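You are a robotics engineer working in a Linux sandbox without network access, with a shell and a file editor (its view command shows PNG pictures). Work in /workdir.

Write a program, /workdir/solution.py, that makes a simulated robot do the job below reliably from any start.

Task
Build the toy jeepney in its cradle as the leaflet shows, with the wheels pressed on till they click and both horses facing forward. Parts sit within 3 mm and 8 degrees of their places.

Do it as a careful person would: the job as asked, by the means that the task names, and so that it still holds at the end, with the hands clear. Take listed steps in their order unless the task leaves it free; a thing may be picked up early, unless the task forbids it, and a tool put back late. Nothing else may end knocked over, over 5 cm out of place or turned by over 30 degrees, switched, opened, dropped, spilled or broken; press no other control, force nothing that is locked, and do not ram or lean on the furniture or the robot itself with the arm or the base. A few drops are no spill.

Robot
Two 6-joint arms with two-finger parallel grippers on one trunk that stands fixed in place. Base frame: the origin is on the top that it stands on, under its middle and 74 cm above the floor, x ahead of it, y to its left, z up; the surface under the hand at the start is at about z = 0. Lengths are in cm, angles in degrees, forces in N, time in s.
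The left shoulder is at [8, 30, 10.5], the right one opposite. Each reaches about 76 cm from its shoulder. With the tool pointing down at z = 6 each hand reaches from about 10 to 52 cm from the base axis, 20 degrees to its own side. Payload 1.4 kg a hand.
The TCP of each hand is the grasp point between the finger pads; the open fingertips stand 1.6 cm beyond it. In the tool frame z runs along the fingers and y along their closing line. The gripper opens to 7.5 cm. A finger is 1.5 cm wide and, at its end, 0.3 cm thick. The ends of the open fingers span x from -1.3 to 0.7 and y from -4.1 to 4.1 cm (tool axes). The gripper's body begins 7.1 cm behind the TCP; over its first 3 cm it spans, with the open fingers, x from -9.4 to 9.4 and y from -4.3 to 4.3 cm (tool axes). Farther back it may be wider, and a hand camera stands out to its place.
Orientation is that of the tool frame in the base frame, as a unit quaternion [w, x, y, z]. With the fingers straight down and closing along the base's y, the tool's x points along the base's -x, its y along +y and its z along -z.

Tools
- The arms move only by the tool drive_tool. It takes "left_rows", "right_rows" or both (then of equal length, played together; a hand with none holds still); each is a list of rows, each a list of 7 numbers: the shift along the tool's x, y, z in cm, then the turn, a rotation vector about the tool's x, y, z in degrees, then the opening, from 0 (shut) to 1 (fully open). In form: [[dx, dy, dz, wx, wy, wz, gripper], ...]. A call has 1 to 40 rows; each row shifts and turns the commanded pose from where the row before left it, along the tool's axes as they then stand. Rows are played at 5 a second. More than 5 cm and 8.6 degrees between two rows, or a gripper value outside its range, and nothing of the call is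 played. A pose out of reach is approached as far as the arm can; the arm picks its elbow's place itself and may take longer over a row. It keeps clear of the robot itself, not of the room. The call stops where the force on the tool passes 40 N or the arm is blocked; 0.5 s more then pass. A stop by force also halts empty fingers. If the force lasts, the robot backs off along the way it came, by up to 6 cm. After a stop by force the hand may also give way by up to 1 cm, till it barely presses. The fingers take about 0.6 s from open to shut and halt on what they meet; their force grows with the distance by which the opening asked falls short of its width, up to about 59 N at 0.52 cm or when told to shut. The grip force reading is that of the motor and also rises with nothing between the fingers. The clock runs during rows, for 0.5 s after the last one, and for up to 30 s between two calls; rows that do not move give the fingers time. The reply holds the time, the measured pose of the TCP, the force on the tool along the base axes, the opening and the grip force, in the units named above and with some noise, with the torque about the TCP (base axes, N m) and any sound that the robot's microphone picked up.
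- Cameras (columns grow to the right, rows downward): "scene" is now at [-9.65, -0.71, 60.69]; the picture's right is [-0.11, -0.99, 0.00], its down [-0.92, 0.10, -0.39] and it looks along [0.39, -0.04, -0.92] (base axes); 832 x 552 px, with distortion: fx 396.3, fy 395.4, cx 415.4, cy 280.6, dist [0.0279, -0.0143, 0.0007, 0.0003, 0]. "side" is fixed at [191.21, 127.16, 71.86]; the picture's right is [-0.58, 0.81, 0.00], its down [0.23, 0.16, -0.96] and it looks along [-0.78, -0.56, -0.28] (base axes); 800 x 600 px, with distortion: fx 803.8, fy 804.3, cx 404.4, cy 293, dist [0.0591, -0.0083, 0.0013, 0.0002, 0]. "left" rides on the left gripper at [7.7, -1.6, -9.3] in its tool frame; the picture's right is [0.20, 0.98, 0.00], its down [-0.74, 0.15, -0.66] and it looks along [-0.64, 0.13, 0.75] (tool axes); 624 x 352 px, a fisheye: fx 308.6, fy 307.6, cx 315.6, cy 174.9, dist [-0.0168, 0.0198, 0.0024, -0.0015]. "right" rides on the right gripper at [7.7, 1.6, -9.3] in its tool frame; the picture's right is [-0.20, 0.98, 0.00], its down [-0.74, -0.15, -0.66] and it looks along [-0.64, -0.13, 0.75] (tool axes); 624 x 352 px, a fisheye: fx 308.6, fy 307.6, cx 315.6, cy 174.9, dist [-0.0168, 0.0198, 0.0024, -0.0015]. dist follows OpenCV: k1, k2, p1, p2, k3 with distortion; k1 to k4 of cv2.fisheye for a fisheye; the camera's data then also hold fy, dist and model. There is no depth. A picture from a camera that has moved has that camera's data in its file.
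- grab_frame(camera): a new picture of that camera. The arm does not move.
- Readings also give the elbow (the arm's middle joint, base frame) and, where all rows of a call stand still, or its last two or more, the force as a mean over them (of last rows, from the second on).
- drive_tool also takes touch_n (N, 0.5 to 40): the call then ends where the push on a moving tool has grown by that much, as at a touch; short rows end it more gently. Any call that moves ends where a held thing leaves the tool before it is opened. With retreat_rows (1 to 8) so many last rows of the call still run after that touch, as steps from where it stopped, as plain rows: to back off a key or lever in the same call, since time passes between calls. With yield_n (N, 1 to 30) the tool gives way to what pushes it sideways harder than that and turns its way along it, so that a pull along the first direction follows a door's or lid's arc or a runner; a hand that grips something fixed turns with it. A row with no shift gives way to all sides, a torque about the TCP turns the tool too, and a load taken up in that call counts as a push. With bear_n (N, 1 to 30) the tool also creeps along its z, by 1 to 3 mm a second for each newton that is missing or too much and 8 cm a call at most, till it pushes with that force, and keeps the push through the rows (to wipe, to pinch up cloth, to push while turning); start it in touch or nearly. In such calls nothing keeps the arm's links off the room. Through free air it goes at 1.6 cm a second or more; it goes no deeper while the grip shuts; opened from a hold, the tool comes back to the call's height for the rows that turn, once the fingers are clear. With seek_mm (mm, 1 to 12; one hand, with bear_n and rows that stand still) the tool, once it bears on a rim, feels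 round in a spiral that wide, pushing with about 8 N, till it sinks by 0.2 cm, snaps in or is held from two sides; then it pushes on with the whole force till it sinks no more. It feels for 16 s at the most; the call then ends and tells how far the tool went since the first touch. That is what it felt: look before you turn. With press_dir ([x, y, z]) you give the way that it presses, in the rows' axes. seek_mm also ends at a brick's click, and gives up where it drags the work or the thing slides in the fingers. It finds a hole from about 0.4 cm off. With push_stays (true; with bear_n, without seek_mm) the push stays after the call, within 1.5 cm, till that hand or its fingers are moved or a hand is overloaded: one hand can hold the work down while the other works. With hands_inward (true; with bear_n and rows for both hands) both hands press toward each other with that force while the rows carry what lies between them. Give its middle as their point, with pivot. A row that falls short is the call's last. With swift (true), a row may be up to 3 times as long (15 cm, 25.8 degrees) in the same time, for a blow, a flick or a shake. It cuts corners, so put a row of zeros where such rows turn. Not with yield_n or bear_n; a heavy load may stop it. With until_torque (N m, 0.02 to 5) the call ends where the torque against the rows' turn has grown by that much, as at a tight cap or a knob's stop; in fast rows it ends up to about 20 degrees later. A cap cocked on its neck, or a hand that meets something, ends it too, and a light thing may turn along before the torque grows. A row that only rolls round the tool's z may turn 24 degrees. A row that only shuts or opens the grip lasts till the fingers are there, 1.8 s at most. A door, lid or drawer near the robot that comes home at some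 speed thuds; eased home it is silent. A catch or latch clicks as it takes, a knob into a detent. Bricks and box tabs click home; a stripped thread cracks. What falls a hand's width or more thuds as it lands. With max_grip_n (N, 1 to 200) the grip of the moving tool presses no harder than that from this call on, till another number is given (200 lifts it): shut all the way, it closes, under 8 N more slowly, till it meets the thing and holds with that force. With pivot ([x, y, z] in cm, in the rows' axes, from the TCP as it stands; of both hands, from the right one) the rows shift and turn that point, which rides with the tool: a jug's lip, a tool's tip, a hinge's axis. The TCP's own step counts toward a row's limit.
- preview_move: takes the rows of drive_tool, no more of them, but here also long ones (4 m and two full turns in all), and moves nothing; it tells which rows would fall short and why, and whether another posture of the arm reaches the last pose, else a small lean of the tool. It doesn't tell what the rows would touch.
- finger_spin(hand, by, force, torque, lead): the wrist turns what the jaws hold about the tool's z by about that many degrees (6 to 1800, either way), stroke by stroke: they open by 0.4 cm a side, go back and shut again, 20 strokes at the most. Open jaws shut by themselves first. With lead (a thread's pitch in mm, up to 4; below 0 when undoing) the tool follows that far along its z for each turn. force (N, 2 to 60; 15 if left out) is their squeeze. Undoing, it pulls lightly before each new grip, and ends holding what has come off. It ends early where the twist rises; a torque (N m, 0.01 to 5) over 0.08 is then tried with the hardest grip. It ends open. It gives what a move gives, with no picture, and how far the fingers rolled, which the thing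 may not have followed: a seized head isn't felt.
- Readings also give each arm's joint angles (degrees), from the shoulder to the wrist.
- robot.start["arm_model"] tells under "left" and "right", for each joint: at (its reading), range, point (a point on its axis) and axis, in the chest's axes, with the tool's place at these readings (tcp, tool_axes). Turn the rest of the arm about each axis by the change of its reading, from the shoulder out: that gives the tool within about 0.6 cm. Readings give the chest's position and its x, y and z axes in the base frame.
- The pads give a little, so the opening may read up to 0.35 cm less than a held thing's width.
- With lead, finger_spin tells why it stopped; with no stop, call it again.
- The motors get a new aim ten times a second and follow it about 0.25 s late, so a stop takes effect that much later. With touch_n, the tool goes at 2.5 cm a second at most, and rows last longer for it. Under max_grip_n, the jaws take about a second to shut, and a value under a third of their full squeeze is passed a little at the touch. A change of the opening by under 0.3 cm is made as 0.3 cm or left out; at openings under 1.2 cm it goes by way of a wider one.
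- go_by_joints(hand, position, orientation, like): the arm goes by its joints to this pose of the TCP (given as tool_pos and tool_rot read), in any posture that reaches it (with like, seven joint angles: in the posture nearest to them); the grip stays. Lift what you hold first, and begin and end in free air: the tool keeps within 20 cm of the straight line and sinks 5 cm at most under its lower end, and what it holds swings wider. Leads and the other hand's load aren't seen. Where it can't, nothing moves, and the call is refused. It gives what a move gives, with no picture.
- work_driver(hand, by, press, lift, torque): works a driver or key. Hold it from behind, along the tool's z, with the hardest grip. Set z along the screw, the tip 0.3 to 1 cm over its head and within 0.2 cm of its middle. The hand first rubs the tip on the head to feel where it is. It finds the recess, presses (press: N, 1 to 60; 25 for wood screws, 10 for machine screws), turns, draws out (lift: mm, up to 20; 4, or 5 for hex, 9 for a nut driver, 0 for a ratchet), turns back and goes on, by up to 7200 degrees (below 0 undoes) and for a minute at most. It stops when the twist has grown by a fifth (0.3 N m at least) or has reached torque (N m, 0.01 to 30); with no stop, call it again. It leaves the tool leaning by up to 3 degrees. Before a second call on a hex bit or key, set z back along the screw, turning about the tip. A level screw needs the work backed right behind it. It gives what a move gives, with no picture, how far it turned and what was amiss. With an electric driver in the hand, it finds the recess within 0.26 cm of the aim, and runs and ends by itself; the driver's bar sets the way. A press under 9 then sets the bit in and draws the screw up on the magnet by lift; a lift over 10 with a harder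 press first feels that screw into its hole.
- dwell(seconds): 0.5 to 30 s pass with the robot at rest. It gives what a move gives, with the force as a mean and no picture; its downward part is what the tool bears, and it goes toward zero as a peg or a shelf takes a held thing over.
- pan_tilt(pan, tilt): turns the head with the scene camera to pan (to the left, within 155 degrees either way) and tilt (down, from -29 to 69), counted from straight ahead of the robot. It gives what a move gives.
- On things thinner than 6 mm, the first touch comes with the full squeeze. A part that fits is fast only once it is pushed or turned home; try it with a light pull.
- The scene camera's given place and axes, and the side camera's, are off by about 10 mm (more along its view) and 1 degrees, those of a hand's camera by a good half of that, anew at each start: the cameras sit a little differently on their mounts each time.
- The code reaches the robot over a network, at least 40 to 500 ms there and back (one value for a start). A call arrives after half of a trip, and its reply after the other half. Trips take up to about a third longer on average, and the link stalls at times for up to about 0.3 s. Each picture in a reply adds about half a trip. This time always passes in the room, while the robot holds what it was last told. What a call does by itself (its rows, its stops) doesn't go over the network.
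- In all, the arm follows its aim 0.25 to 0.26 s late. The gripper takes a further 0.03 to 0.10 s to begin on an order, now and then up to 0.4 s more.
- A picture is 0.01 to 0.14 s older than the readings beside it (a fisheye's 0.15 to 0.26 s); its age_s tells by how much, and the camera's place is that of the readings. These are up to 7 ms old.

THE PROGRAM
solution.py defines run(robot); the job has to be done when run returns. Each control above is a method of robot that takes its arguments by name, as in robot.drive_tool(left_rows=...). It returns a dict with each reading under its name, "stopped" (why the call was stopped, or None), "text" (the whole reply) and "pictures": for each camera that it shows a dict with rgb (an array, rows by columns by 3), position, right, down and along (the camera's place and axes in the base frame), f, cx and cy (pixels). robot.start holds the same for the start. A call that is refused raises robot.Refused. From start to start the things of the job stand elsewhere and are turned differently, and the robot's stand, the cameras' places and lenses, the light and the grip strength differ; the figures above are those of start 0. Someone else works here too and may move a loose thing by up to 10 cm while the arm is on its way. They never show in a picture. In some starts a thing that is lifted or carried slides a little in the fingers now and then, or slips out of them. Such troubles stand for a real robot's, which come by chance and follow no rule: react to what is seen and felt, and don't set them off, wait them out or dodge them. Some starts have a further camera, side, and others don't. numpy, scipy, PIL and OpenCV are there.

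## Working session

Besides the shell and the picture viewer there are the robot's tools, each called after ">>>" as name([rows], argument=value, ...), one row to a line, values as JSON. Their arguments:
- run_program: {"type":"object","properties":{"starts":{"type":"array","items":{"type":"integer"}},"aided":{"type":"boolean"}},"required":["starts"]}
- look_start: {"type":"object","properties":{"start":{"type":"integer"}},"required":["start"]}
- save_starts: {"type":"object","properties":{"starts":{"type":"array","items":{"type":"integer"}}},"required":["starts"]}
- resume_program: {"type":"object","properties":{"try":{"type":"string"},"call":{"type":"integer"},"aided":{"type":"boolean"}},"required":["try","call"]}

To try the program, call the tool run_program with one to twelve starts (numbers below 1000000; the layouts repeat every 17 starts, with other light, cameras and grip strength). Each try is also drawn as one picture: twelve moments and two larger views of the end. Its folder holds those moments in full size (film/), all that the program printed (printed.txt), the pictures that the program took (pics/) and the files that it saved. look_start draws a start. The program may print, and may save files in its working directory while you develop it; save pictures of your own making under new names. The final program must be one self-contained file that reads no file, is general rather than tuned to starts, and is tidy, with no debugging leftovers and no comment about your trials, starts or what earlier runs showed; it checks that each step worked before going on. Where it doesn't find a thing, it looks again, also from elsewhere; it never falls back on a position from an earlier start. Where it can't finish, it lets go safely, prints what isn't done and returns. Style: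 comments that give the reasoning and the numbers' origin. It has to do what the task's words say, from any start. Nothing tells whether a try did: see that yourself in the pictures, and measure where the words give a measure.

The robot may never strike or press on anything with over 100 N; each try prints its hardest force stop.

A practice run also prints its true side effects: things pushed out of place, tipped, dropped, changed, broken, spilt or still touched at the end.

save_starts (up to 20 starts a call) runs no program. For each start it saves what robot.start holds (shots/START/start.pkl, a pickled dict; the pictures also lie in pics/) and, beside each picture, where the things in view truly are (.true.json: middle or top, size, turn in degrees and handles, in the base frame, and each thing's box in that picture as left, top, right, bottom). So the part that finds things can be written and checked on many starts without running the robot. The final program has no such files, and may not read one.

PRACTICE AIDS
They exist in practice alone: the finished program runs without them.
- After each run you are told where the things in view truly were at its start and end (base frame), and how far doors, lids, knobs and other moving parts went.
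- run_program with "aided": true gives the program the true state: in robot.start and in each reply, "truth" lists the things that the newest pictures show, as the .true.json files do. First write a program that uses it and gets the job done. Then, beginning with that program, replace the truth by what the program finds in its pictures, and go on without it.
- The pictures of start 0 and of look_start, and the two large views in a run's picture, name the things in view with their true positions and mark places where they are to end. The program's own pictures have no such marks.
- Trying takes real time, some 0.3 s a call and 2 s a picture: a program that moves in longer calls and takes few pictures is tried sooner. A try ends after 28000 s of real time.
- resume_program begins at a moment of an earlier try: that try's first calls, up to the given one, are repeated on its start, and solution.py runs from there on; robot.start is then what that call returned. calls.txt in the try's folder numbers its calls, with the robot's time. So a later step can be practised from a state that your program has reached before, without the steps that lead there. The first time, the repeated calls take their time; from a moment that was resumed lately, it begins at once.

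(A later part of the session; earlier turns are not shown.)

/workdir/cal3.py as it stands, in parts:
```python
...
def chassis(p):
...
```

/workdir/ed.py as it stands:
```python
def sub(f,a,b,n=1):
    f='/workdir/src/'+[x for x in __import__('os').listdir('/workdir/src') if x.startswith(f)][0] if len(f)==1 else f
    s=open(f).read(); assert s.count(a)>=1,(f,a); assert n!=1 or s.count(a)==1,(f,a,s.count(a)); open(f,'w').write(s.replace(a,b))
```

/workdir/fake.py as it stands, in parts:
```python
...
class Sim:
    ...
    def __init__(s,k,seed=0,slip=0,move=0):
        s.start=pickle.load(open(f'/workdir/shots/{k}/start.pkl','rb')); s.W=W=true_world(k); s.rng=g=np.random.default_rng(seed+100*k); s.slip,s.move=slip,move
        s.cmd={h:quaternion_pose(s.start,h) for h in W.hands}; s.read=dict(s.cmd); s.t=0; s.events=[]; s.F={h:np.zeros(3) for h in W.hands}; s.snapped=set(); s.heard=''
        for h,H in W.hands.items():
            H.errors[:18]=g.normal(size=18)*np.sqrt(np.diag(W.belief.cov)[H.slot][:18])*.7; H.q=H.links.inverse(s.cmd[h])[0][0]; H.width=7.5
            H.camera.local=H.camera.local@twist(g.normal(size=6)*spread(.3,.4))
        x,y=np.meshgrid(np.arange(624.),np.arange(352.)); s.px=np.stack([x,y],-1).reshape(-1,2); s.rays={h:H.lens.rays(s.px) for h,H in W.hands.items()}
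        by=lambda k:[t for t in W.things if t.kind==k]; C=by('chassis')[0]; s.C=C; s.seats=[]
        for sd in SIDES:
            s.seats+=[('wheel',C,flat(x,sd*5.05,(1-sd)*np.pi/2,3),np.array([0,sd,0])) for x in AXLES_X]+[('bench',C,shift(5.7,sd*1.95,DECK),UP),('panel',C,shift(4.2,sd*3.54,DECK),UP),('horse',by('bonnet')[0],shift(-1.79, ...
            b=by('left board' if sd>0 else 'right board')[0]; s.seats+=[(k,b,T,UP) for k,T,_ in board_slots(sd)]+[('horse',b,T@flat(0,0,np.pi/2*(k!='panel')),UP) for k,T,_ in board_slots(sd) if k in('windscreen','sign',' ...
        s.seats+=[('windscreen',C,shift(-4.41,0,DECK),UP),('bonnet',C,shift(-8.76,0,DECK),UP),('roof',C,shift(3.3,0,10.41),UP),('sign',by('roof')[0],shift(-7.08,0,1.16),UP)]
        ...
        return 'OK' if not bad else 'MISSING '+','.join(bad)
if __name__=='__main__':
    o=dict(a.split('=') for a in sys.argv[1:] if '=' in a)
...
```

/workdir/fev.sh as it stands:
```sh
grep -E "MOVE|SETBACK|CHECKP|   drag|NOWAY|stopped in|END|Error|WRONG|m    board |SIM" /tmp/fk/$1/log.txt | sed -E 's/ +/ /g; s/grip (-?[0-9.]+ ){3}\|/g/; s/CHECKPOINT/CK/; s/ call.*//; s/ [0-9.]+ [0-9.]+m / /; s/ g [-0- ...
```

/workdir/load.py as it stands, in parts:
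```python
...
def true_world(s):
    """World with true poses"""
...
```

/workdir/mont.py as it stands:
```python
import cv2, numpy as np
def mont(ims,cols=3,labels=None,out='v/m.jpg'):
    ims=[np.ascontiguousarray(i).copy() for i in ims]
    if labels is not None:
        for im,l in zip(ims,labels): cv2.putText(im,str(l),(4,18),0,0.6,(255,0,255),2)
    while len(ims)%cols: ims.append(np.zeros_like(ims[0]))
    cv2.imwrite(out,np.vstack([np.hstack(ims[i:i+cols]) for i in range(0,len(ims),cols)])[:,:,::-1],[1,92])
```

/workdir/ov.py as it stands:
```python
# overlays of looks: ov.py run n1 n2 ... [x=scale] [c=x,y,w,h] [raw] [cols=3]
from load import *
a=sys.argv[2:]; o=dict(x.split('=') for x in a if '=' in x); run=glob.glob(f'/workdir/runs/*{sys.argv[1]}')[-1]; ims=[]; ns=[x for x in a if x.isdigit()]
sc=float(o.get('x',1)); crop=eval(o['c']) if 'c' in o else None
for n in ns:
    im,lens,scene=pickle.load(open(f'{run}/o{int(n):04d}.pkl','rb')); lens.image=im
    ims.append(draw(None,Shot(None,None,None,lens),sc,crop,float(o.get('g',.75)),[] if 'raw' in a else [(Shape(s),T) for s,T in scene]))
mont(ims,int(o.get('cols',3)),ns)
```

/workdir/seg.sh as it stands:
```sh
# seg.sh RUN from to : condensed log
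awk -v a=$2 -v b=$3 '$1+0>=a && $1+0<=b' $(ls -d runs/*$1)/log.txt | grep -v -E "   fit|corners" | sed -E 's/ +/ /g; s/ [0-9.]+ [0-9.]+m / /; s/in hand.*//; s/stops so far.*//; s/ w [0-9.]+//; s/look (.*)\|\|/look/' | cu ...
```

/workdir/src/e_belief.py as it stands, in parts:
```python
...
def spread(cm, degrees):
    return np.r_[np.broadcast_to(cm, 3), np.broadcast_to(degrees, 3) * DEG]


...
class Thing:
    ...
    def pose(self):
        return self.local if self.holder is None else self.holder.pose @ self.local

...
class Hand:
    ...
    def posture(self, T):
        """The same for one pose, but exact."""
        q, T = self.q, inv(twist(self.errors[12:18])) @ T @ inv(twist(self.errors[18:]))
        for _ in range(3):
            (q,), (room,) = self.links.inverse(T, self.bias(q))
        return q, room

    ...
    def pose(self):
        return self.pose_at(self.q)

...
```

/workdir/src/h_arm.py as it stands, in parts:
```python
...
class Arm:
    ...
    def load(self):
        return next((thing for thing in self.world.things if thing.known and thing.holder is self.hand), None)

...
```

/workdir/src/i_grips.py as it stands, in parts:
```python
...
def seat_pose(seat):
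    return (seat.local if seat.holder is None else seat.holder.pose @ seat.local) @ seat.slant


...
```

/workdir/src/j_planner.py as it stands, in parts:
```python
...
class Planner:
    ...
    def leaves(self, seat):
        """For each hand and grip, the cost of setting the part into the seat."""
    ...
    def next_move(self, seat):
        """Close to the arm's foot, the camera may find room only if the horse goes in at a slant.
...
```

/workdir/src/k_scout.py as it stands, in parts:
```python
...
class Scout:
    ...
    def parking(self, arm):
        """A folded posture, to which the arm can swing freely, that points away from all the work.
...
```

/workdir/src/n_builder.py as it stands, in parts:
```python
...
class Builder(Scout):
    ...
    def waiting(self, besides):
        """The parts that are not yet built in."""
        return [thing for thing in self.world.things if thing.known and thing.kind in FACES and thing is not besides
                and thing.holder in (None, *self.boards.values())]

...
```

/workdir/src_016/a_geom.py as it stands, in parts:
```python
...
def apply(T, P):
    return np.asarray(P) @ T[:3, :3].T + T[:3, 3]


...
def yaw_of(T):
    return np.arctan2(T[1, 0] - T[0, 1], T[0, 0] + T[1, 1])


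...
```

```bash
cd /workdir; export OMP_NUM_THREADS=1 OPENBLAS_NUM_THREADS=1; sed -n '/def true_world/,/return/p' load.py; cat > tb.py <<'E'
from devrun import *
import types
def true_builder(k):
    start=pickle.load(open(f'/workdir/shots/{k}/start.pkl','rb')); W=true_world(k%17)
    B=Builder(types.SimpleNamespace(start=start)); used=set()
    for t in B.world.things:
        if t.holder is None:
            s=next(s for s in W.things if s.kind==t.kind and id(s) not in used); used.add(id(s)); t.put(None,s.pose,spread(.05,.3))
    for a in B.arms.values(): a.hand.parking=B.parking(a)
    return B
if __name__=='__main__':
  for k in map(int,sys.argv[1:]):
    B=true_builder(k); out=[]
    for n,(part,seat) in enumerate(B.seats.items()):
        P=Planner(B.world,part); L=P.leaves(seat).min()
        if L>1.5:
            P=Planner(B.world,part,B.waiting(part)); out.append(f'{n}:{L:.1f}({P.leaves(seat).min():.1f})')
        part.put(seat.holder,seat.local,spread(.05,.3))
    print(k,' '.join(out),flush=True)
E
(python tb.py 0 1 2 3 4 5 6 7 8 > /tmp/a.txt & python tb.py 9 10 11 12 13 14 15 16 > /tmp/b.txt; wait); cat /tmp/a.txt /tmp/b.txt
```

```text
def true_world(s):
    """World with true poses"""
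    import lay
    start=pickle.load(open(f'/workdir/shots/{s}/start.pkl','rb')); tr={}
    for t in lay.things(s): tr[NAMES.get(t['name']),tuple(t['centre'])]=t
    for f in glob.glob(f'/workdir/runs/00[467]_start{s}/log.pkl'):
        L=pickle.load(open(f,'rb'))
        for x in (L[1] if isinstance(L,tuple) else L):
            for t in x[-1].get('truth',[]): tr[NAMES.get(t['name']),tuple(t['centre'])]=t
    W=World(start); z=spread(.01,.01)
    for h,H in W.hands.items(): H.stand_at(np.radians([0,-20,90,80,0,0]),7.5)
    g=lambda k:[t for (kk,_),t in tr.items() if kk==k]
    t=g('chassis')[0]; C=flat(*t['centre'][:2],t['yaw']*DEG); W.add('chassis').put(None,C,z)
    for t in g('panel'):
        side=1 if apply(inv(C),t['centre'])[1]>0 else -1
        b=W.add('left board' if side>0 else 'right board'); b.put(None,flat(*t['centre'][:2],t['yaw']*DEG)@shift(4,-4*side,0),z)
        for k,T,_ in board_slots(side)[:5 if side>0 else 4]: W.add(k).put(b,T,z)
    for t in g('leaflet')[:1]: W.add('leaflet').put(None,flat(*t['centre'][:2],(t['yaw']+90)*DEG),z)
    if not g('leaflet'): W.add('leaflet').put(None,C@shift(28,-2,0),z)
    for k in ('bench','bonnet','roof','sign'):
        for t in g(k): W.add(k).put(None,flat(*t['centre'][:2],t['yaw']*DEG,.8*(k=='sign' and s==5)),z)
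    return W
0 
1 0:inf(0.0) 3:inf(0.0)
2 1:inf(0.2)
3 1:inf(0.3)
4 3:inf(0.0)
5 
6 
7 
8 
9 1:inf(0.2)
10 3:inf(0.0)
11 
12 1:inf(0.0) 7:inf(inf) 12:inf(inf)
13 
14 
15 
16 
```

```bash
cd /workdir; export OMP_NUM_THREADS=1 OPENBLAS_NUM_THREADS=1; grep -n -A8 "def socket" src/*.py; python ov.py 016_start114 217 227 cols=2 raw; cp v/m.jpg v/m1.jpg; cat zm.py | head -20; python zm.py 016_start114 bonnet 190 194 215 219
```

```text
src/a_geom.py:105:def socket(x, y, half_x, half_y, wall, z0, z1, floor, top=CHROME, flush=0):
src/a_geom.py-106-    """Four walls round an opening. The one towards y = `flush` stands at the floor's very edge."""
src/a_geom.py-107-    X, Y = half_x + wall, half_y + wall
src/a_geom.py-108-    return [box(x - X, x + X, y + s * half_y, y + s * Y, z0, z1, mirroring(floor, top if s == flush else floor, top))
src/a_geom.py-109-            for s in (-1, 1)] + \
src/a_geom.py-110-           [box(x + s * half_x, x + s * X, y - half_y, y + half_y, z0, z1, mirroring(floor, floor, top)) for s in (-1, 1)]
src/a_geom.py-111-
src/a_geom.py-112-
src/a_geom.py-113-def moved(solids, T):
# zoomed overlays around a kind: zm.py run kind n1 n2 ... [x=6] [r=32]
from load import *
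a=sys.argv[3:]; o=dict(x.split('=') for x in a if '=' in x); kind=sys.argv[2]; ims=[]; labels=[]; sc=int(o.get('x',5)); r=int(o.get('r',32)); run=sys.argv[1]
for n in [x for x in a if '=' not in x]:
    if ':' in n: run,n=n.split(':'); run='015_start'+run
    im,lens,scene=pickle.load(open(glob.glob(f'/workdir/runs/*{run}')[-1]+f'/o{int(n):04d}.pkl','rb')); lens.image=im; sc_=[(Shape(s),T) for s,T in scene]
    c=[(np.linalg.norm(lens.project(apply(T,s.centre))-(312,130)),lens.project(apply(T,s.centre))) for s,T in sc_ if len(s.solids)==len(SHAPES[kind].solids) and abs(s.radius-SHAPES[kind].radius)<1e-6]
    x,y=(min(c,key=lambda t:t[0])[1] if c else np.array([312,110])).astype(int); crop=(max(x-r,0),max(y-r,0),2*r,2*r)
    ims+=[draw(None,Shot(None,None,None,lens),sc,crop,.9,s) for s in ([],sc_)]; labels+=[n,n]
mont(ims,int(o.get('cols',6)),labels)
```

View /workdir/v/m.jpg

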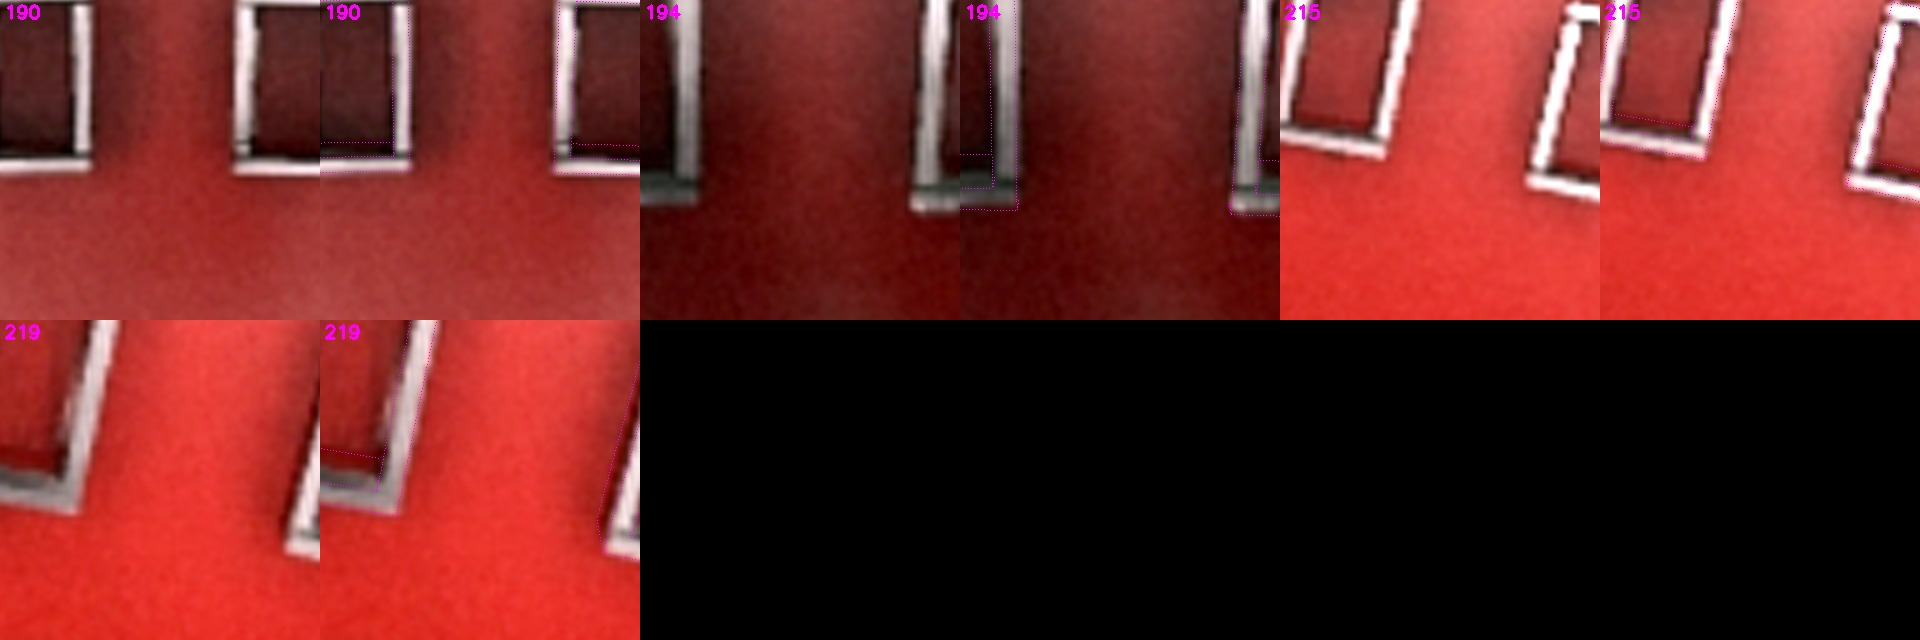

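```bash
cd /workdir; export OMP_NUM_THREADS=1 OPENBLAS_NUM_THREADS=1; python - <<'E'
from ed import sub
sub('i','''    "bonnet": [(1, 5.46, [((0, 0, 2.2), 0), ((-2, 0, 2.3), 0.7), ((2, 0, 2.3), 0.7)])],
''','''    "bonnet": [(1, 5.46, [((0, 0, 2.2), 0), ((-2, 0, 2.3), 0.7), ((2, 0, 2.3), 0.7)]),
               (0, 2.44, [((-1.79, side * 1.6, 4.1), 8) for side in SIDES])],       # by a horse's socket
''')
E
cat > t93.py <<'E'
from tb import *
B=true_builder(12)
for n,(part,seat) in enumerate(B.seats.items()):
    if n==7: break
    part.put(seat.holder,seat.local,spread(.05,.3))
P=Planner(B.world,part); L=P.leaves(seat); X=seat_pose(seat)@P.grips.pose
for h,i in zip(*np.nonzero(np.isfinite(L))):
    print(h,'pad',apply(P.grips.pose[i],PAD).round(1),'z',P.grips.pose[i][:3,2].round(2),'x',P.grips.pose[i][:3,0].round(1),f'leave {L[h,i]:.1f} take {P.take[h,i]:.1f}',(P.hands[h].posture(X[i])[0]/DEG).round())
m=P.next_move(seat); print(m.cost,m.grip,m.seat)
E
python t93.py
```

```text
0 pad [-1.8 -1.6  4.1] z [ 0.  0. -1.] x [ 0. -1. -0.] leave 2.1 take inf [ 39. -34. 135.  80.   0. -51.]
0 pad [-1.8 -1.6  4.1] z [ 0.   -0.17 -0.98] x [ 0.  -1.   0.2] leave 2.1 take inf [ 48. -27. 134.  81.  -7. -41.]
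0 pad [-1.8  1.6  4.1] z [ 0.    0.17 -0.98] x [ 0.  -1.  -0.2] leave 1.3 take inf [ 39. -36. 134.  75.   8. -50.]
0 pad [-1.8  1.6  4.1] z [ 0.  0. -1.] x [ 0. -1. -0.] leave 1.5 take inf [ 49. -29. 132.  77.   0. -41.]
0 pad [-1.8  1.6  4.1] z [ 0.   -0.17 -0.98] x [ 0.  -1.   0.2] leave 2.1 take inf [ 55. -20. 130.  79.  -6. -34.]
1 pad [-1.8 -1.6  4.1] z [ 0.    0.94 -0.34] x [ 0.  -0.3 -0.9] leave 8.3 take inf [ 79.  40.  85. -15.  10.  -4.]
14.395508868423617 [[ 1.   0.  -0.   0.1]
 [ 0.  -1.   0.   0. ]
 [-0.   0.  -1.   3.1]
 [ 0.   0.   0.   1. ]] Seat(holder=None, local=array([[ 0.91,  0.41,  0.  , 28.08],
       [-0.41,  0.91,  0.  , 65.96],
       [ 0.  ,  0.  ,  1.  ,  0.  ],
       [ 0.  ,  0.  ,  0.  ,  1.  ]]), way_out=array([0. , 0. , 1.5]), slant=array([[1., 0., 0., 0.],
       [0., 1., 0., 0.],
       [0., 0., 1., 0.],
       [0., 0., 0., 1.]]))
```

```bash
cd /workdir; export OMP_NUM_THREADS=1 OPENBLAS_NUM_THREADS=1; (timeout 560 python fake.py 12 "steps=[0,1,6,7]" > /tmp/a.txt 2>&1 & (FORCE="bonnet 1" timeout 280 python fake.py 0 "steps=[6,7]"; FORCE="bonnet 2" timeout 280 python fake.py 7 "steps=[6,7]") > /tmp/b.txt 2>&1; wait); cut -c1-400 /tmp/a.txt /tmp/b.txt; for k in 12 0 7; do bash fev.sh $k | cut -c1-150; echo; done
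```

```text
12 MISSING wheel,wheel,bench,panel,horse,bench,panel,horse,roof,sign 114s robot 185s rss 330MB 
0 MISSING wheel,wheel,bench,panel,horse,wheel,wheel,bench,panel,horse,roof,sign 139s robot 233s rss 330MB 95:forced bonnet (0, 170.5, 0)
7 MISSING wheel,wheel,bench,panel,horse,wheel,wheel,bench,panel,horse,roof,sign 99s robot 169s rss 336MB 120:forced bonnet (0, 90, 0)
[0] 23 wheel L 0.5 >chassis;[1] 41 windscreen L 9.0 >table; 47 board 0.04 ; 60 wheel L 0.9 >chassis;[6] 79 windscreen L 0.8 >chassis;[7] 97 bonnet L 1

[6] 24 windscreen R 0.7 >chassis; 26 ! the L board is not where it was; 31 windscreen L 0.9 >chassis; 37 board 0.20 ;[7] 47 bonnet L 1.4 >chassis; SIM

[6] 24 windscreen L 0.2 >chassis; 31 board 0.20 ;[7] 41 bonnet L 5.5 >table; 62 bonnet L 0.5 >chassis; SIM forced bonnet (0, 90, 0); 73 ! a part slipp
```

```bash
cd /workdir; for k in 12 0 7; do bash fev.sh $k | fold -w 200; echo; done; grep -n "" /tmp/fk/12/log.txt | sed -n '/MOVE wheel/,+3p' | grep -v " look\| l rows" | cut -c1-200 | head; python - <<'E'
from tb import *
B=true_builder(12)
for t in B.world.things: print(t.kind,(inv(B.chassis.pose)@t.pose)[:3,3].round(1),round(yaw_of(inv(B.chassis.pose)@t.pose)/DEG))
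E
```

```text
[0] 23 wheel L 0.5 >chassis;[1] 41 windscreen L 9.0 >table; 47 board 0.04 ; 60 wheel L 0.9 >chassis;[6] 79 windscreen L 0.8 >chassis;[7] 97 bonnet L 14.0 >table; 116 bonnet L 9.1 >chassis;END real 114
.17926406860352 cpu 111.404012743;

[6] 24 windscreen R 0.7 >chassis; 26 ! the L board is not where it was; 31 windscreen L 0.9 >chassis; 37 board 0.20 ;[7] 47 bonnet L 1.4 >chassis; SIM forced bonnet (0, 170.5, 0); 58 ! a part slipped 
out of the fingers; 68 bonnet L 20.8 >table; 89 bonnet L 12.2 >table; 108 bonnet R 1.9 >chassis;NOWAY R [81.71 27.45 89.87 65.81 0.64 10.56] [ 59.72 25.83 78.67 78.37;END real 138.91321730613708 cpu 1
36.451054885;

[6] 24 windscreen L 0.2 >chassis; 31 board 0.20 ;[7] 41 bonnet L 5.5 >table; 62 bonnet L 0.5 >chassis; SIM forced bonnet (0, 90, 0); 73 ! a part slipped out of the fingers; 81 bonnet L 11.4 >chassis;E
ND real 98.52338433265686 cpu 99.939358802;

47:  23   31.2   0.5m MOVE wheel left cost 0.5 grip 0.00 0.05 0.90 | -127.3 127.3 0.0 skew 0 0 0 to chassis
101:  60   83.5   1.0m MOVE wheel left cost 0.9 grip 0.00 0.05 0.90 | -127.3 127.3 0.0 skew 0 0 0 to chassis
chassis [0. 0. 0.] 0
left board [-0.4 13.5  0. ] -3
right board [  2.2 -18.1   0. ] 6
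leaflet [27.2 -4.8  0. ] 1
roof [-10.8 -37.9   0. ] 134
bonnet [ 2.1 28.8  0. ] -171
bench [-16.1  33.9   0. ] 137
bench [-4.8 40.6  0. ] -10
sign [  3.7 -30.3   0. ] 129
wheel [-9.1  9.9  3. ] -3
wheel [-0.6  9.5  3. ] -3
panel [-4.2 17.7  0.8] -3
horse [ 9.4 17.8  0.8] 87
windscreen [ 8.9 10.   0.8] -3
wheel [ -6.7 -15.    3. ] -174
wheel [  1.7 -14.1   3. ] -174
panel [ -1.4 -22.5   0.8] 6
horse [ 12.2 -21.9   0.8] -84
```

```bash
cd /workdir; export OMP_NUM_THREADS=1 OPENBLAS_NUM_THREADS=1; bash seg.sh 016_start114 47 74 120 | head -42; grep -l "MOVE windscreen.*to table\|MOVE panel.*to table\|MOVE horse.*to table" runs/01[1-6]*/log.txt | tr '\n' ' '
```

```text
 47 look true 0.1 9.7 4.2 yaw -2 err -0.06 -0.05 0.01
 48 l rows 7 lag -0.13 -0.02 0.12 | -0.1 -0.6 0.2 F 0 -1 1 
 49 look true 7.1 6.3 6.0 yaw -12 err -0.05 0.06 -0.01
 50 l rows 6 lag -0.18 0.04 0.38 | -0.1 -0.7 0.1 F 1 1 7 
 51 look true 7.2 6.4 3.3 yaw -15 err -0.03 0.07 -0.05
 52 l rows 2 lag -0.27 0.08 0.50 | -0.5 -1.1 -0.1 F 2 2 14 
 53 l rows 2 lag -0.38 0.10 0.59 | -0.9 -1.5 -0.2 F -1 1 14 
 54 l rows 2 lag -0.53 0.08 0.69 | -1.1 -1.7 -0.0 F 1 1 13 
 54 hover -0.02 1.21 0.11 | -0.2 -0.2 0.1 
 55 l rows 6 lag -0.05 -0.02 0.68 | -0.9 -1.0 -0.2 F -2 4 21 
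 55 peck -0.09 1.09 -0.01 | 0.7 0.2 -0.2 aim 0.00 0.00 0.00 
 56 l rows 3 lag 0.72 0.24 0.16 | -0.9 1.7 -0.3 F -0 5 5 
 56 press 10 0.56 0.52 0.14 0.34 -0.73 0.73 0.33
 57 l rows 2 lag 0.13 0.09 -0.08 | -0.1 0.2 0.2 F -0 0 -1 
 58 l rows 8 lag -0.01 -0.03 0.07 | 0.1 -0.2 -0.1 F 3 3 -1 
 58 peck -0.01 1.13 -0.56 | 1.2 1.0 -0.0 aim 0.07 -0.00 0.07 
 59 l rows 4 lag 0.99 0.25 -0.13 | -0.3 2.8 0.0 F -4 3 0 
 59 press 10 0.51 0.60 0.21 -0.04 -0.48 1.29 0.18
 60 l rows 2 lag 0.12 0.02 -0.02 | -0.2 0.4 0.0 F 1 1 -1 
 61 l rows 8 lag 0.07 -0.16 -0.16 | 0.4 -0.1 -0.2 F 2 4 -1 
 61 peck -0.10 1.21 -0.53 | 0.7 0.9 -0.1 aim 0.08 -0.00 0.02 
 62 l rows 4 lag 0.85 0.13 -0.22 | -0.2 2.5 -0.2 F -1 5 -1 
 62 press 10 0.52 0.67 0.16 -0.14 -0.16 1.29 0.26
 63 l rows 2 lag 0.13 -0.00 -0.03 | -0.3 0.3 0.0 F 3 3 -1 
 64 l rows 3 lag -0.09 -0.14 -0.07 | 0.3 -0.2 -0.1 F 1 0 -2 
 65 look true 6.9 7.2 2.8 yaw -16 err 0.07 -0.09 -0.03
 66 l rows 2 lag 0.09 -0.07 -0.17 | 0.3 0.3 0.5 F 2 3 0 
 67 l rows 2 lag 0.09 -0.11 -0.02 | 0.2 0.2 0.5 F -2 -2 -1 
 68 l rows 2 lag 0.04 -0.18 0.06 | 0.0 0.0 0.3 F 0 -0 2 
 68 hover -0.02 1.31 0.09 | -0.2 -0.2 -0.2 
 69 l rows 7 lag 0.16 -0.20 -0.01 | 0.1 0.1 -0.2 F 3 2 0 
 69 peck 0.04 0.72 -0.07 | 0.1 0.1 -0.5 aim 0.07 0.00 -0.00 
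 70 l rows 4 lag 1.14 0.29 -0.13 | -0.6 2.9 -0.0 F -2 4 -1 
 70 press 10 -0.22 0.90 0.03 -0.16 -0.12 2.27 0.10
 71 l rows 5 lag 3.37 1.01 -0.63 | -1.8 9.3 0.1 F 2 18 4 heard: snap
 71 press 16 -0.58 1.29 0.01 -0.08 -0.15 0.65 0.09
 72 l rows 4 lag 0.36 0.03 -0.02 | -0.1 0.9 0.1 F 1 2 1 
 73 l rows 8 lag 0.26 -0.17 -0.08 | 0.2 0.7 0.1 F -1 1 -3 
 74 look hand 0.83/0.6/685, chassis 0.69/1.4/1410, wheel 0.90/1.0/182, wheel 0.84/0.8/113, left board 0.73/1.1/580 
 74 MOVE wheel left cost 1.2 grip 0.00 0.05 0.90 | -127.3 127.3 0.0 skew 0 0 0 to chassis
runs/012_start37/log.txt runs/013_start42/log.txt runs/014_start71/log.txt runs/015_start101/log.txt runs/015_start88/log.txt runs/015_start93/log.txt runs/015_start94/log.txt runs/016_start105/log.txt runs/016_start118/log.txt 
```

```bash
cd /workdir; for r in 016_start105 016_start118 015_start101 015_start88 015_start93 015_start94 014_start71; do echo "== $r"; awk '/MOVE (windscreen|panel|horse).*to table/{p=1; print substr($0,1,60); next} p&&/LEFT|SETBACK/{print substr($0,1,100)} p&&/MOVE/{print substr($0,1,60); p=0}' runs/$r/log.txt | head -12; done
```

```text
== 016_start105
  48  106.9   7.9m MOVE windscreen left cost 10.9 grip 0.00 
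  67  171.4  11.6m   LEFT windscreen 0.07 0.11 0.11 | 0.0 0.1 0.0
  67  171.4  11.6m MOVE wheel left cost 3.5 grip 0.00 0.05 0
 312  725.8  49.2m MOVE horse left cost 11.6 grip -1.44 0.00
 333  785.0  52.0m   LEFT horse -0.02 -0.05 -0.15 | 0.6 -0.3 -0.9
 333  785.0  52.0m MOVE panel left cost 0.5 grip -0.40 0.00 
== 016_start118
 291  637.5  44.4m MOVE horse left cost 10.4 grip -0.71 0.00
 313  687.8  47.2m   LEFT horse 0.29 -0.01 0.13 | -0.7 0.3 1.4
 313  687.8  47.2m MOVE panel left cost 0.5 grip -0.40 0.00 
== 015_start101
 462 1092.0  68.9m MOVE horse left cost 10.3 grip -0.71 0.00
 480 1134.3  71.1m   LEFT horse 0.13 0.12 0.19 | -0.2 -0.9 0.1
 482 1144.7  71.7m   LEFT horse 0.13 0.12 0.19 | -0.2 -0.9 0.1
 484 1148.9  72.0m   LEFT horse 0.13 0.12 0.19 | -0.2 -0.9 0.1
 562 1458.1  87.8m MOVE panel left cost 0.5 grip -0.40 0.00 
== 015_start88
  47   97.8   9.8m MOVE windscreen left cost 10.9 grip 0.00 
  70  155.3  13.4m   LEFT windscreen 0.04 -0.01 0.09 | 0.8 0.3 0.2
  70  155.3  13.4m MOVE wheel left cost 3.4 grip 0.00 0.05 0
 328  730.2  50.8m MOVE horse left cost 11.5 grip -1.44 0.00
 347  777.0  52.8m   LEFT horse 0.00 -0.05 -0.02 | -0.3 -0.3 -0.2
 349  781.4  52.9m   LEFT horse 0.00 -0.05 -0.02 | -0.3 -0.3 -0.2
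 351  788.0  53.2m   LEFT horse -0.01 -0.05 -0.02 | -0.3 -0.3 -0.2
 428 1146.9  68.3m MOVE panel left cost 0.5 grip -0.40 0.00 
== 015_start93
 253  478.4  40.4m MOVE horse left cost 12.8 grip -0.71 0.00
 259  507.4  41.7m MOVE horse left cost 9.0 grip -0.56 0.00 
 269  534.2  43.4m   LEFT horse 0.39 0.01 0.03 | -1.1 0.6 -0.1
 269  534.2  43.4m MOVE panel left cost 0.5 grip -0.40 0.00 
== 015_start94
 516 1140.6  87.4m MOVE horse left cost 8.2 grip 0.15 0.01 2
 524 1188.8  90.5m   LEFT horse -0.05 -0.02 0.35 | -0.2 -0.1 0.2
 527 1198.2  90.9m   LEFT horse -0.05 -0.02 0.35 | -0.2 -0.1 0.2
 529 1200.5  91.0m   LEFT horse -0.05 -0.02 0.35 | -0.2 -0.1 0.2
 529 1200.5  91.0m    SETBACK the horse does not sit right
 563 1330.1  97.4m    SETBACK the horse was not found
 599 1459.4 104.1m    SETBACK the horse was not found
 633 1569.9 109.6m    SETBACK the horse was not found
== 014_start71
  43   83.5   7.6m MOVE windscreen left cost 10.9 grip 0.00 
  60  123.9  12.4m   LEFT windscreen 0.03 -0.00 0.08 | 0.9 0.7 0.2
  60  123.9  12.8m MOVE wheel left cost 7.6 grip -0.22 -0.10
```

```bash
cd /workdir; export OMP_NUM_THREADS=1 OPENBLAS_NUM_THREADS=1; (python fake.py 19 25 slip=0.001 move=0.001 > /tmp/a.txt 2>&1 & python fake.py 21 31 slip=0.001 move=0.001 > /tmp/b.txt 2>&1; wait); cut -c1-500 /tmp/a.txt /tmp/b.txt
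```

```text
Still running in the background as job /tmp/bash_jobs.1000/45fb2f82a9fc (pid 17618).
```

```bash
cd /workdir; cat /tmp/bash_jobs.1000/45fb2f82a9fc/stdout; for k in 19 25 21 31; do bash fev.sh $k | tr ';' '\n' | grep '!\|SIM\|Trace\|Error' | cut -c1-110 | head -14; echo; done
```

```text
The jeepney is built.
19 OK 409s robot 600s rss 332MB 63:moved roof | 155:moved bench | 196:HIT bench -0.9 | 199:HIT windscreen -0.4 | 265:LIMIT -1.00 | 343:HIT bonnet -0.3
The jeepney is built.
25 MISSING wheel 519s robot 691s rss 335MB 127:slip wheel (90, 0, 0) | 223:slip wheel (90, 0, 0) | 223:HIT wheel -0.5
The jeepney is built.
21 OK 242s robot 507s rss 323MB 388:moved sign
The jeepney is built.
31 OK 404s robot 768s rss 323MB 199:slip wheel (0, 0, 0) | 320:HIT bench -1.1
 SIM moved roof
 SIM moved bench
 SIM HIT bench -0.9
 SIM HIT windscreen -0.4
 165 ! the fingers did not close on the bench
 SIM LIMIT -1.00
 188 ! the bench has been moved
 SIM HIT bonnet -0.3

 SIM slip wheel (90, 0, 0)
 90 ! a part slipped out of the fingers
 SIM slip wheel (90, 0, 0)
 SIM HIT wheel -0.5
 154 ! a part slipped out of the fingers

 SIM moved sign
 277 ! the sign is not where it was

 SIM slip wheel (0, 0, 0)
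 100 ! a part slipped out of the fingers
 SIM HIT bench -1.1
```

```bash
cd /workdir; s(){ grep -n -B$2 -A$3 "$4" /tmp/fk/$1/log.txt | cut -d- -f2- | cut -c1-${5:-170}; }; echo 25; awk '/SIM slip/{n++} n==2' /tmp/fk/25/log.txt | head -40 | grep -v " l rows" | cut -c1-190; grep -B8 "SIM HIT wheel" /tmp/fk/25/log.txt | cut -c1-150; echo 31; grep -B10 -A6 "SIM HIT bench" /tmp/fk/31/log.txt | cut -c1-190
```

```text
25
   SIM slip wheel (90, 0, 0)
   SIM HIT wheel -0.5
 154  224.6   4.4m r rows 3  lag 0.04 0.06 1.58 | 0.0 0.1 0.2 F 0 0 0 w 0.0  
 154  224.6   4.4m    SETBACK a part slipped out of the fingers
 155  226.3   4.4m r rows 5  lag -0.03 -0.00 -0.00 | -0.1 -0.1 0.1 F 0 0 0 w 0.0  
 156  232.8   4.5m r rows 29  lag 0.04 -0.02 -0.01 | 0.3 0.0 -0.1 F 0 0 0 w 0.0  
 158  237.7   4.5m   look hand 0.95/0.1/660, chassis 0.79/0.2/747 
 158  237.7   4.5m   fit wheel 10 6 -118 1.04/14.3
 158  237.7   5.1m MOVE wheel left cost 15.7 grip -0.13 -1.25 -0.48 | -49.0 -27.4 -76.9 skew 0 0 0 to right board
 160  244.3   5.1m   look hand 0.94/0.1/509, chassis 0.79/0.1/36, wheel 1.05/0.5/306, right board 0.97/0.2/271, sign 1.01/0.3/42 || true -18.3 -29.0 0.7 yaw 215 err -0.04 0.00 -0.02
 162  246.3   5.1m   look hand 0.95/0.1/556, wheel 1.04/0.5/396, right board 1.03/0.2/203 || true -18.3 -29.0 0.7 yaw 215 err -0.04 0.00 -0.02
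 164  248.3   5.1m   look hand 0.96/0.1/563, wheel 1.07/0.3/549, right board 1.03/0.2/246 || true -18.3 -29.0 0.7 yaw 215 err -0.04 0.00 -0.02
 166  251.6   5.1m   gripped 4.34 of 4.36 off 0.00 -0.01 0.01 | -0.0 0.3 -0.1
 168  253.3   5.1m   look hand 0.99/0.1/536, wheel 0.99/0.4/565, right board 0.98/0.3/242, sign 1.00/0.3/49 || true -18.3 -28.9 2.2 yaw 215 err -0.03 0.00 -0.05
 171  265.0   5.1m   look hand 0.98/0.1/428, chassis 0.84/0.6/523, wheel 0.71/0.4/192, right board 0.92/0.8/342 || true -9.0 -13.1 5.6 yaw 169 err -0.00 0.05 0.00
 173  267.0   5.2m   look hand 1.00/0.1/421, chassis 0.68/0.1/248, wheel 0.78/0.6/244, right board 0.94/0.4/187 || true -9.3 -13.0 4.1 yaw 169 err -0.01 0.05 0.00
 174  268.6   5.2m   hover -0.30 0.01 -1.01 | -0.1 0.0 0.2 in hand -0.43 -0.01 1.29 | 48.9 26.7 77.0
 175  270.7   5.2m   peck -0.09 0.01 -0.19 | 0.0 0.1 -0.2 aim 0.00 0.00 0.00 in hand -0.43 -0.01 1.29 | 48.9 26.7 77.0
 176  272.0   5.2m   seated 0.00 0.02 -0.04 | -0.2 -0.1 0.0 in hand -0.43 -0.01 1.29 | 48.9 26.7 77.0
 176  272.0   5.2m   seated 0.00 0.02 -0.04 | -0.2 -0.1 0.0 in hand -0.43 -0.01 1.29 | 48.9 26.7 77.0
 178  274.3   5.2m   look hand 1.02/0.1/558, chassis 0.76/0.1/504, right board 0.87/0.3/185, wheel 0.99/0.7/162 || true -9.2 -13.0 3.0 yaw 169 err -0.01 0.05 0.02
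 178  274.3   5.2m   LEFT wheel -0.02 0.00 -0.01 | 1.5 -0.8 -1.1
 178  274.3   5.2m    corners -0.16 -0.09 0.01 0.08 0.22 -0.12 -0.16 | 0.21 0.22 0.21 0.24 0.41 0.25 0.20 | -0.02 0.00
 178  274.3   5.2m MOVE wheel left cost 0.2 grip -0.23 0.21 -0.87 | -4.0 19.6 -90.5 skew 0 0 0 to chassis
 180  278.5   5.2m   look hand 0.88/0.1/620, chassis 0.88/0.2/1086, right board 0.91/0.4/618, wheel 0.80/0.5/271 || true -9.2 -13.0 3.0 yaw 169 err -0.00 0.06 0.00
 150  219.4   4.4m   seated -0.00 0.74 0.02 | -0.1 0.2 0.1 in hand -0.09 -0.01 1.30 | -90.1 -0.1 -0.1
 151  220.7   4.4m r rows 3  lag -0.01 0.02 0.03 | -0.0 0.1 0.2 F 0 0 0 w 4.34  
 151  220.7   4.4m   seated 0.00 0.43 -0.06 | 0.0 0.1 -0.3 in hand -0.09 -0.01 1.30 | -90.1 -0.1 -0.1
 152  222.0   4.4m r rows 3  lag 0.02 -0.01 0.04 | 0.0 0.1 -0.1 F 0 0 0 w 4.34  
 152  222.0   4.4m   seated -0.03 0.11 0.03 | -0.0 -0.3 0.0 in hand -0.09 -0.01 1.30 | -90.1 -0.1 -0.1
 153  223.3   4.4m r rows 3  lag -0.03 0.04 0.02 | 0.1 0.0 0.0 F 0 0 0 w 4.34  
 153  223.3   4.4m   seated 0.05 -0.24 -0.05 | -0.1 0.1 0.1 in hand -0.09 -0.01 1.30 | -90.1 -0.1 -0.1
   SIM slip wheel (90, 0, 0)
   SIM HIT wheel -0.5
31
 164  309.5   2.6m   look hand 1.01/0.1/729, chassis 0.82/0.1/949, wheel 1.03/0.4/182, wheel 1.00/1.0/159, right board 0.91/0.1/733 
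CHECKPOINT 4 call 164
 164  309.5   2.7m    drag 8.14 75.71 17.24 2.98 -8.86 1.57 0.00 0.12 -0.89 2.98 1.91 0.87 0.20
 165  313.9   2.7m l rows 16  lag -0.01 -0.06 -0.01 | 0.0 0.0 0.1 F 0 0 0 w 4.0  
 166  313.9   2.7m   look hand 1.05/0.1/657, bench 1.02/0.4/602 || true 19.0 45.7 1.1 yaw 91 err 0.06 -0.01 -0.00
 167  315.9   2.7m l rows 4  lag -0.03 0.02 -0.05 | -0.0 -0.1 -0.1 F 0 0 0 w 0.0  
 168  315.9   2.7m   look bench 1.03/0.6/962 || true 19.0 45.7 1.1 yaw 91 err 0.04 -0.01 0.00
 169  317.9   2.7m l rows 4  lag 0.03 -0.02 -0.01 | 0.0 -0.1 0.1 F 0 0 0 w 0.0  
 170  317.9   2.7m   look bench 1.04/0.4/1133 || true 19.0 45.7 1.1 yaw 91 err 0.03 -0.01 0.00
 171  319.5   2.7m l rows 2  lag -0.05 0.01 -0.01 | -0.0 -0.1 -0.1 F 0 0 0 w 0.0  
   SIM HIT bench -1.1
 172  325.2   2.7m l rows 25  lag 0.00 0.03 -0.03 | 0.0 0.2 0.1 F 0 0 0 w 0.0  
 173  326.7   2.7m l rows 4  lag -0.01 0.00 0.05 | -0.0 0.0 -0.2 F 0 0 0 w 0.0  
 174  329.0   2.7m l rows 8  lag 0.01 -0.02 0.02 | 0.1 0.1 -0.1 F 0 0 0 w 7.5  
 175  329.0   2.7m   look hand 1.02/0.0/887, left board 0.92/0.2/457 
 175  329.0   2.8m   fit bench 67 19 44 1.04/18.6
 175  329.0   3.0m MOVE bench left cost 9.8 grip -2.74 0.00 2.53 | 0.0 150.0 0.0 skew 14 0 -8 to chassis
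```

```bash
cd /workdir; awk '/SIM moved bench/{n++} n==1' /tmp/fk/19/log.txt | grep -v "hover\|peck\|seated\|corners" | awk '$1>=140 && $1<=192 || /SIM/' | cut -c1-210 | head -70
```

```text
   SIM moved bench
   SIM HIT bench -0.9
   SIM HIT windscreen -0.4
 140  201.0   2.3m l rows 23  lag -0.03 -0.02 -0.02 | -0.1 0.1 0.1 F 0 0 0 w 0.0  
 141  202.5   2.3m l rows 4  lag 0.02 0.03 0.00 | -0.0 0.1 -0.0 F 0 0 0 w 0.0  
 142  208.8   2.3m l rows 28  lag -0.07 0.00 0.01 | 0.2 0.2 0.1 F 0 0 0 w 7.5  
 143  208.8   2.4m   look hand 1.03/0.1/911, chassis 0.84/0.2/598, wheel 0.80/0.3/116, left board 0.92/0.2/269, sign 0.97/0.2/31 
 143  208.8   2.4m   fit bench 75 14 49 1.00/13.6
 144  215.6   2.4m l rows 28  lag 0.00 0.01 -0.03 | -0.0 0.1 0.2 F 0 0 0 w 7.5  
 145  215.6   2.4m   look bench 1.01/0.3/328, hand 0.99/0.1/911, chassis 0.77/0.1/481, bench 1.01/0.4/446, left board 0.88/0.2/444, sign 1.02/0.2/65 || true 20.2 26.2 1.1 yaw -82 err 0.01 0.01 -0.00
 145  215.6   2.6m    drag 5.22 75.98 14.33 3.12 -7.65 -2.33 0.00 0.90 -0.44 3.11 0.06 2.37 -1.20
 146  221.6   2.6m l rows 24  lag 0.01 0.05 -0.03 | 0.2 -0.1 0.1 F 0 0 0 w 4.0  
 147  221.6   2.6m   look bench 1.01/0.2/330, hand 1.01/0.2/670, bench 0.99/0.3/549, left board 1.02/0.3/72, bonnet 0.91/0.2/352 || true 20.2 26.2 1.1 yaw -82 err 0.01 0.01 -0.00
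 148  223.6   2.6m l rows 4  lag 0.00 0.00 0.02 | 0.1 0.0 0.1 F 0 0 0 w 0.0  
 149  223.6   2.6m   look bench 1.00/0.1/677, left board 1.02/0.2/95, bonnet 0.92/0.1/176 || true 20.2 26.2 1.1 yaw -82 err 0.01 0.01 -0.00
 150  225.6   2.6m l rows 4  lag -0.00 0.01 -0.00 | 0.1 -0.0 -0.0 F 0 0 0 w 0.0  
 151  225.6   2.6m   look bench 1.01/0.1/753, bonnet 0.98/0.2/54 || true 20.2 26.2 1.1 yaw -82 err 0.01 0.01 -0.00
 152  231.4   2.6m l rows 23  lag -0.00 0.02 0.01 | -0.0 0.1 -0.0 F 0 0 0 w 0.0  
 153  232.9   2.6m l rows 4  lag 0.00 0.04 -0.00 | 0.0 -0.1 0.1 F 0 0 0 w 0.0  
 154  235.2   2.6m l rows 8  lag -0.02 -0.04 0.03 | -0.1 0.2 -0.1 F 0 0 0 w 7.5  
 155  235.2   2.7m   look hand 1.03/0.1/913, chassis 0.83/0.2/591, wheel 0.83/0.3/124, left board 0.92/0.1/268, sign 0.98/0.2/29 
 155  235.2   2.7m   fit bench 67 12 50 0.86/9.5
 155  235.2   3.1m MOVE bench left cost 15.7 grip -0.66 0.00 2.43 | 0.0 140.0 -0.0 skew 25 3 5 to table
 156  238.4   3.1m l rows 10  lag -0.01 0.00 0.00 | -0.0 -0.1 -0.2 F 0 0 0 w 4.53  
 157  238.4   3.2m   look hand 1.03/0.0/696, bench 0.96/0.5/373, left board 0.97/0.3/395 || true 16.8 19.0 1.1 yaw -82 err 0.01 0.02 -0.01
 158  240.6   3.2m l rows 5  lag 0.01 0.01 0.01 | -0.0 -0.1 0.1 F 0 0 0 w 4.53  
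 159  240.6   3.2m   look hand 1.03/0.0/694, bench 0.99/0.3/541, left board 0.96/0.4/396 || true 16.8 19.0 1.1 yaw -82 err 0.01 0.02 -0.01
 160  242.6   3.2m l rows 4  lag -0.03 -0.04 -0.05 | -0.2 0.1 0.0 F 0 0 0 w 4.53  
 161  242.6   3.2m   look hand 1.03/0.0/690, bench 1.00/0.4/562, left board 0.97/0.3/407 || true 16.8 19.0 1.1 yaw -82 err 0.00 0.01 -0.01
 162  244.8   3.2m l rows 5  lag 0.03 0.07 -0.04 | -0.1 0.0 0.1 F 0 0 0 w 4.53  
 163  245.9   3.2m l rows 2  lag 0.03 0.07 -0.04 | -0.1 0.0 0.1 F 0 0 0 w 2.12  
 163  245.9   3.2m   gripped 2.12 of 1.5 off -0.06 -0.10 -0.02 | -0.1 0.0 -0.0
 164  248.2   3.2m l rows 8  lag -0.03 0.01 0.03 | -0.1 -0.0 0.0 F 0 0 0 w 4.53  
 165  248.2   3.2m   look hand 1.03/0.0/696, bench! 1.03/7.1/335, left board 0.97/0.1/397 || true 17.5 18.9 1.1 yaw -102 err -0.67 0.11 -0.02
 165  248.2   3.2m    SETBACK the fingers did not close on the bench
 166  250.2   3.2m l rows 4  lag 0.05 -0.01 0.02 | 0.2 -0.2 0.2 F 0 0 0 w 4.53  
 167  253.5   3.2m l rows 13  lag -0.02 0.04 -0.01 | 0.0 0.0 0.0 F 0 0 0 w 7.5  
 168  253.5   3.2m   look hand 1.03/0.1/911, chassis 0.85/0.2/585, wheel 0.86/0.3/142, left board 0.92/0.1/268, sign 1.04/0.2/31 
 168  253.5   3.2m   fit bench 68 11 30 1.05/13.8
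 168  253.5   3.8m MOVE bench left cost 12.4 grip -4.74 0.00 2.53 | 0.0 150.0 0.0 skew 16 1 -4 to chassis
 169  256.7   3.8m l rows 10  lag 0.07 -0.04 0.00 | 0.1 0.1 0.0 F 0 0 0 w 4.0  
 170  256.7   3.8m   look hand 1.04/0.1/678, wheel 1.07/0.4/69, bench 0.90/0.1/226, left board 0.84/0.2/425 || true 17.5 18.9 1.1 yaw -102 err -0.01 0.01 -0.01
 171  258.7   3.8m l rows 4  lag -0.03 -0.00 -0.02 | 0.0 0.1 -0.1 F 0 0 0 w 3.9  
 172  258.7   3.9m   look hand 1.03/0.1/680, wheel 1.05/0.3/146, bench 0.90/0.4/258, left board 0.92/0.2/406 || true 17.5 18.9 1.1 yaw -102 err -0.01 0.00 -0.01
 173  260.7   3.9m l rows 4  lag 0.02 -0.05 0.03 | -0.1 0.2 0.0 F 0 0 0 w 3.9  
 174  260.7   3.9m   look hand 1.04/0.1/679, bench 0.93/0.4/301, left board 0.95/0.3/385 || true 17.5 18.9 1.1 yaw -102 err -0.01 -0.00 -0.01
 175  262.9   3.9m l rows 5  lag 0.01 -0.01 0.05 | -0.0 0.1 -0.1 F 0 0 0 w 3.9  
 176  264.0   3.9m l rows 2  lag 0.01 -0.01 0.05 | -0.0 0.1 -0.1 F 0 0 0 w 1.5  
 176  264.0   3.9m   gripped 1.5 of 1.5 off 0.01 -0.03 -0.03 | -0.0 0.1 0.1
   SIM LIMIT -1.00
 177  265.7   3.9m l rows 5  lag -0.00 0.00 0.02 | 0.1 -0.1 -0.1 F 0 0 0 w 1.5  
 178  265.7   3.9m   look hand 1.04/0.0/775, bench 0.98/1.9/247, left board 0.96/0.1/361 || true 18.1 18.7 2.6 yaw -106 err -0.00 0.11 -0.12
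 179  270.1   3.9m l rows 16  lag 0.00 -0.03 -0.03 | -0.1 0.1 -0.2 F 0 0 0 w 1.5  
 180  270.1   3.9m   look hand 1.00/0.0/766, chassis 0.83/0.2/917, wheel 0.76/0.5/118, wheel 1.03/0.6/78, bench 0.99/0.9/246, left board 0.94/0.3/311, right board 0.94/0.5/343, sign 1.00/0.2/70 || true 5.7 -2.0
 181  272.1   3.9m l rows 4  lag 0.02 -0.01 -0.02 | -0.2 0.1 -0.0 F 0 0 0 w 1.5  
 182  272.1   3.9m   look hand 0.97/0.1/723, chassis 0.80/0.1/1006, wheel 0.78/0.4/126, wheel 0.99/0.2/55, wheel 1.08/0.3/50, bench 1.00/0.5/237, left board 0.95/0.3/300, right board 0.96/0.1/364, sign 1.04/0.1
 183  274.7   3.9m l rows 7  lag -0.01 -0.00 0.02 | -0.0 -0.1 0.1 F 0 0 0 w 1.5  
 184  276.0   3.9m l rows 3  lag -0.04 0.02 0.01 | 0.1 0.0 -0.1 F 0 0 0 w 1.5  
 185  278.3   3.9m l rows 8  lag 0.04 -0.02 -0.01 | -0.0 0.1 0.0 F 0 0 0 w 2.3  
 186  278.3   4.0m   look hand 1.01/0.1/803, chassis 0.81/0.1/814, wheel 0.79/0.4/112, wheel 1.03/0.6/74, wheel 1.03/0.2/37, bench 0.97/0.2/232, left board 0.93/0.2/392, right board 0.94/0.1/347, sign 1.02/0.2/
 186  278.3   4.0m   LEFT bench -0.01 0.01 0.01 | 0.5 0.2 0.1
 186  278.3   4.0m MOVE bench left cost 1.2 grip -0.40 0.00 2.61 | 0.0 160.0 -0.0 skew 0 0 0 to chassis
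 187  281.3   4.0m l rows 9  lag 0.02 0.02 -0.01 | 0.1 -0.0 0.2 F 0 0 0 w 4.0  
 188  281.3   4.0m   look hand 1.03/0.1/672, chassis 0.81/0.2/678, bench 1.00/5.1/337, sign 1.06/0.2/100 || true -32.7 7.7 1.1 yaw 218 err 0.03 0.06 -0.06
 188  281.3   4.0m    SETBACK the bench has been moved
 188  281.3   4.0m MOVE bench left cost 2.2 grip -4.45 0.00 2.67 | 0.0 170.0 0.0 skew 0 0 0 to chassis
 189  283.5   4.0m l rows 5  lag -0.02 -0.00 -0.01 | -0.0 -0.0 -0.1 F 0 0 0 w 4.0  
 190  283.5   4.0m   look hand 1.01/0.1/678, chassis 0.83/0.2/482, bench 0.86/0.6/249 || true -32.7 7.7 1.1 yaw 218 err 0.03 0.02 -0.06
 191  285.5   4.0m l rows 4  lag 0.02 0.01 0.02 | -0.0 -0.1 0.2 F 0 0 0 w 2.7  
 192  285.5   4.0m   look hand 1.03/0.0/773, chassis 0.81/0.2/447, bench 0.88/0.4/265 || true -32.7 7.7 1.1 yaw 218 err 0.02 0.02 -0.06
```

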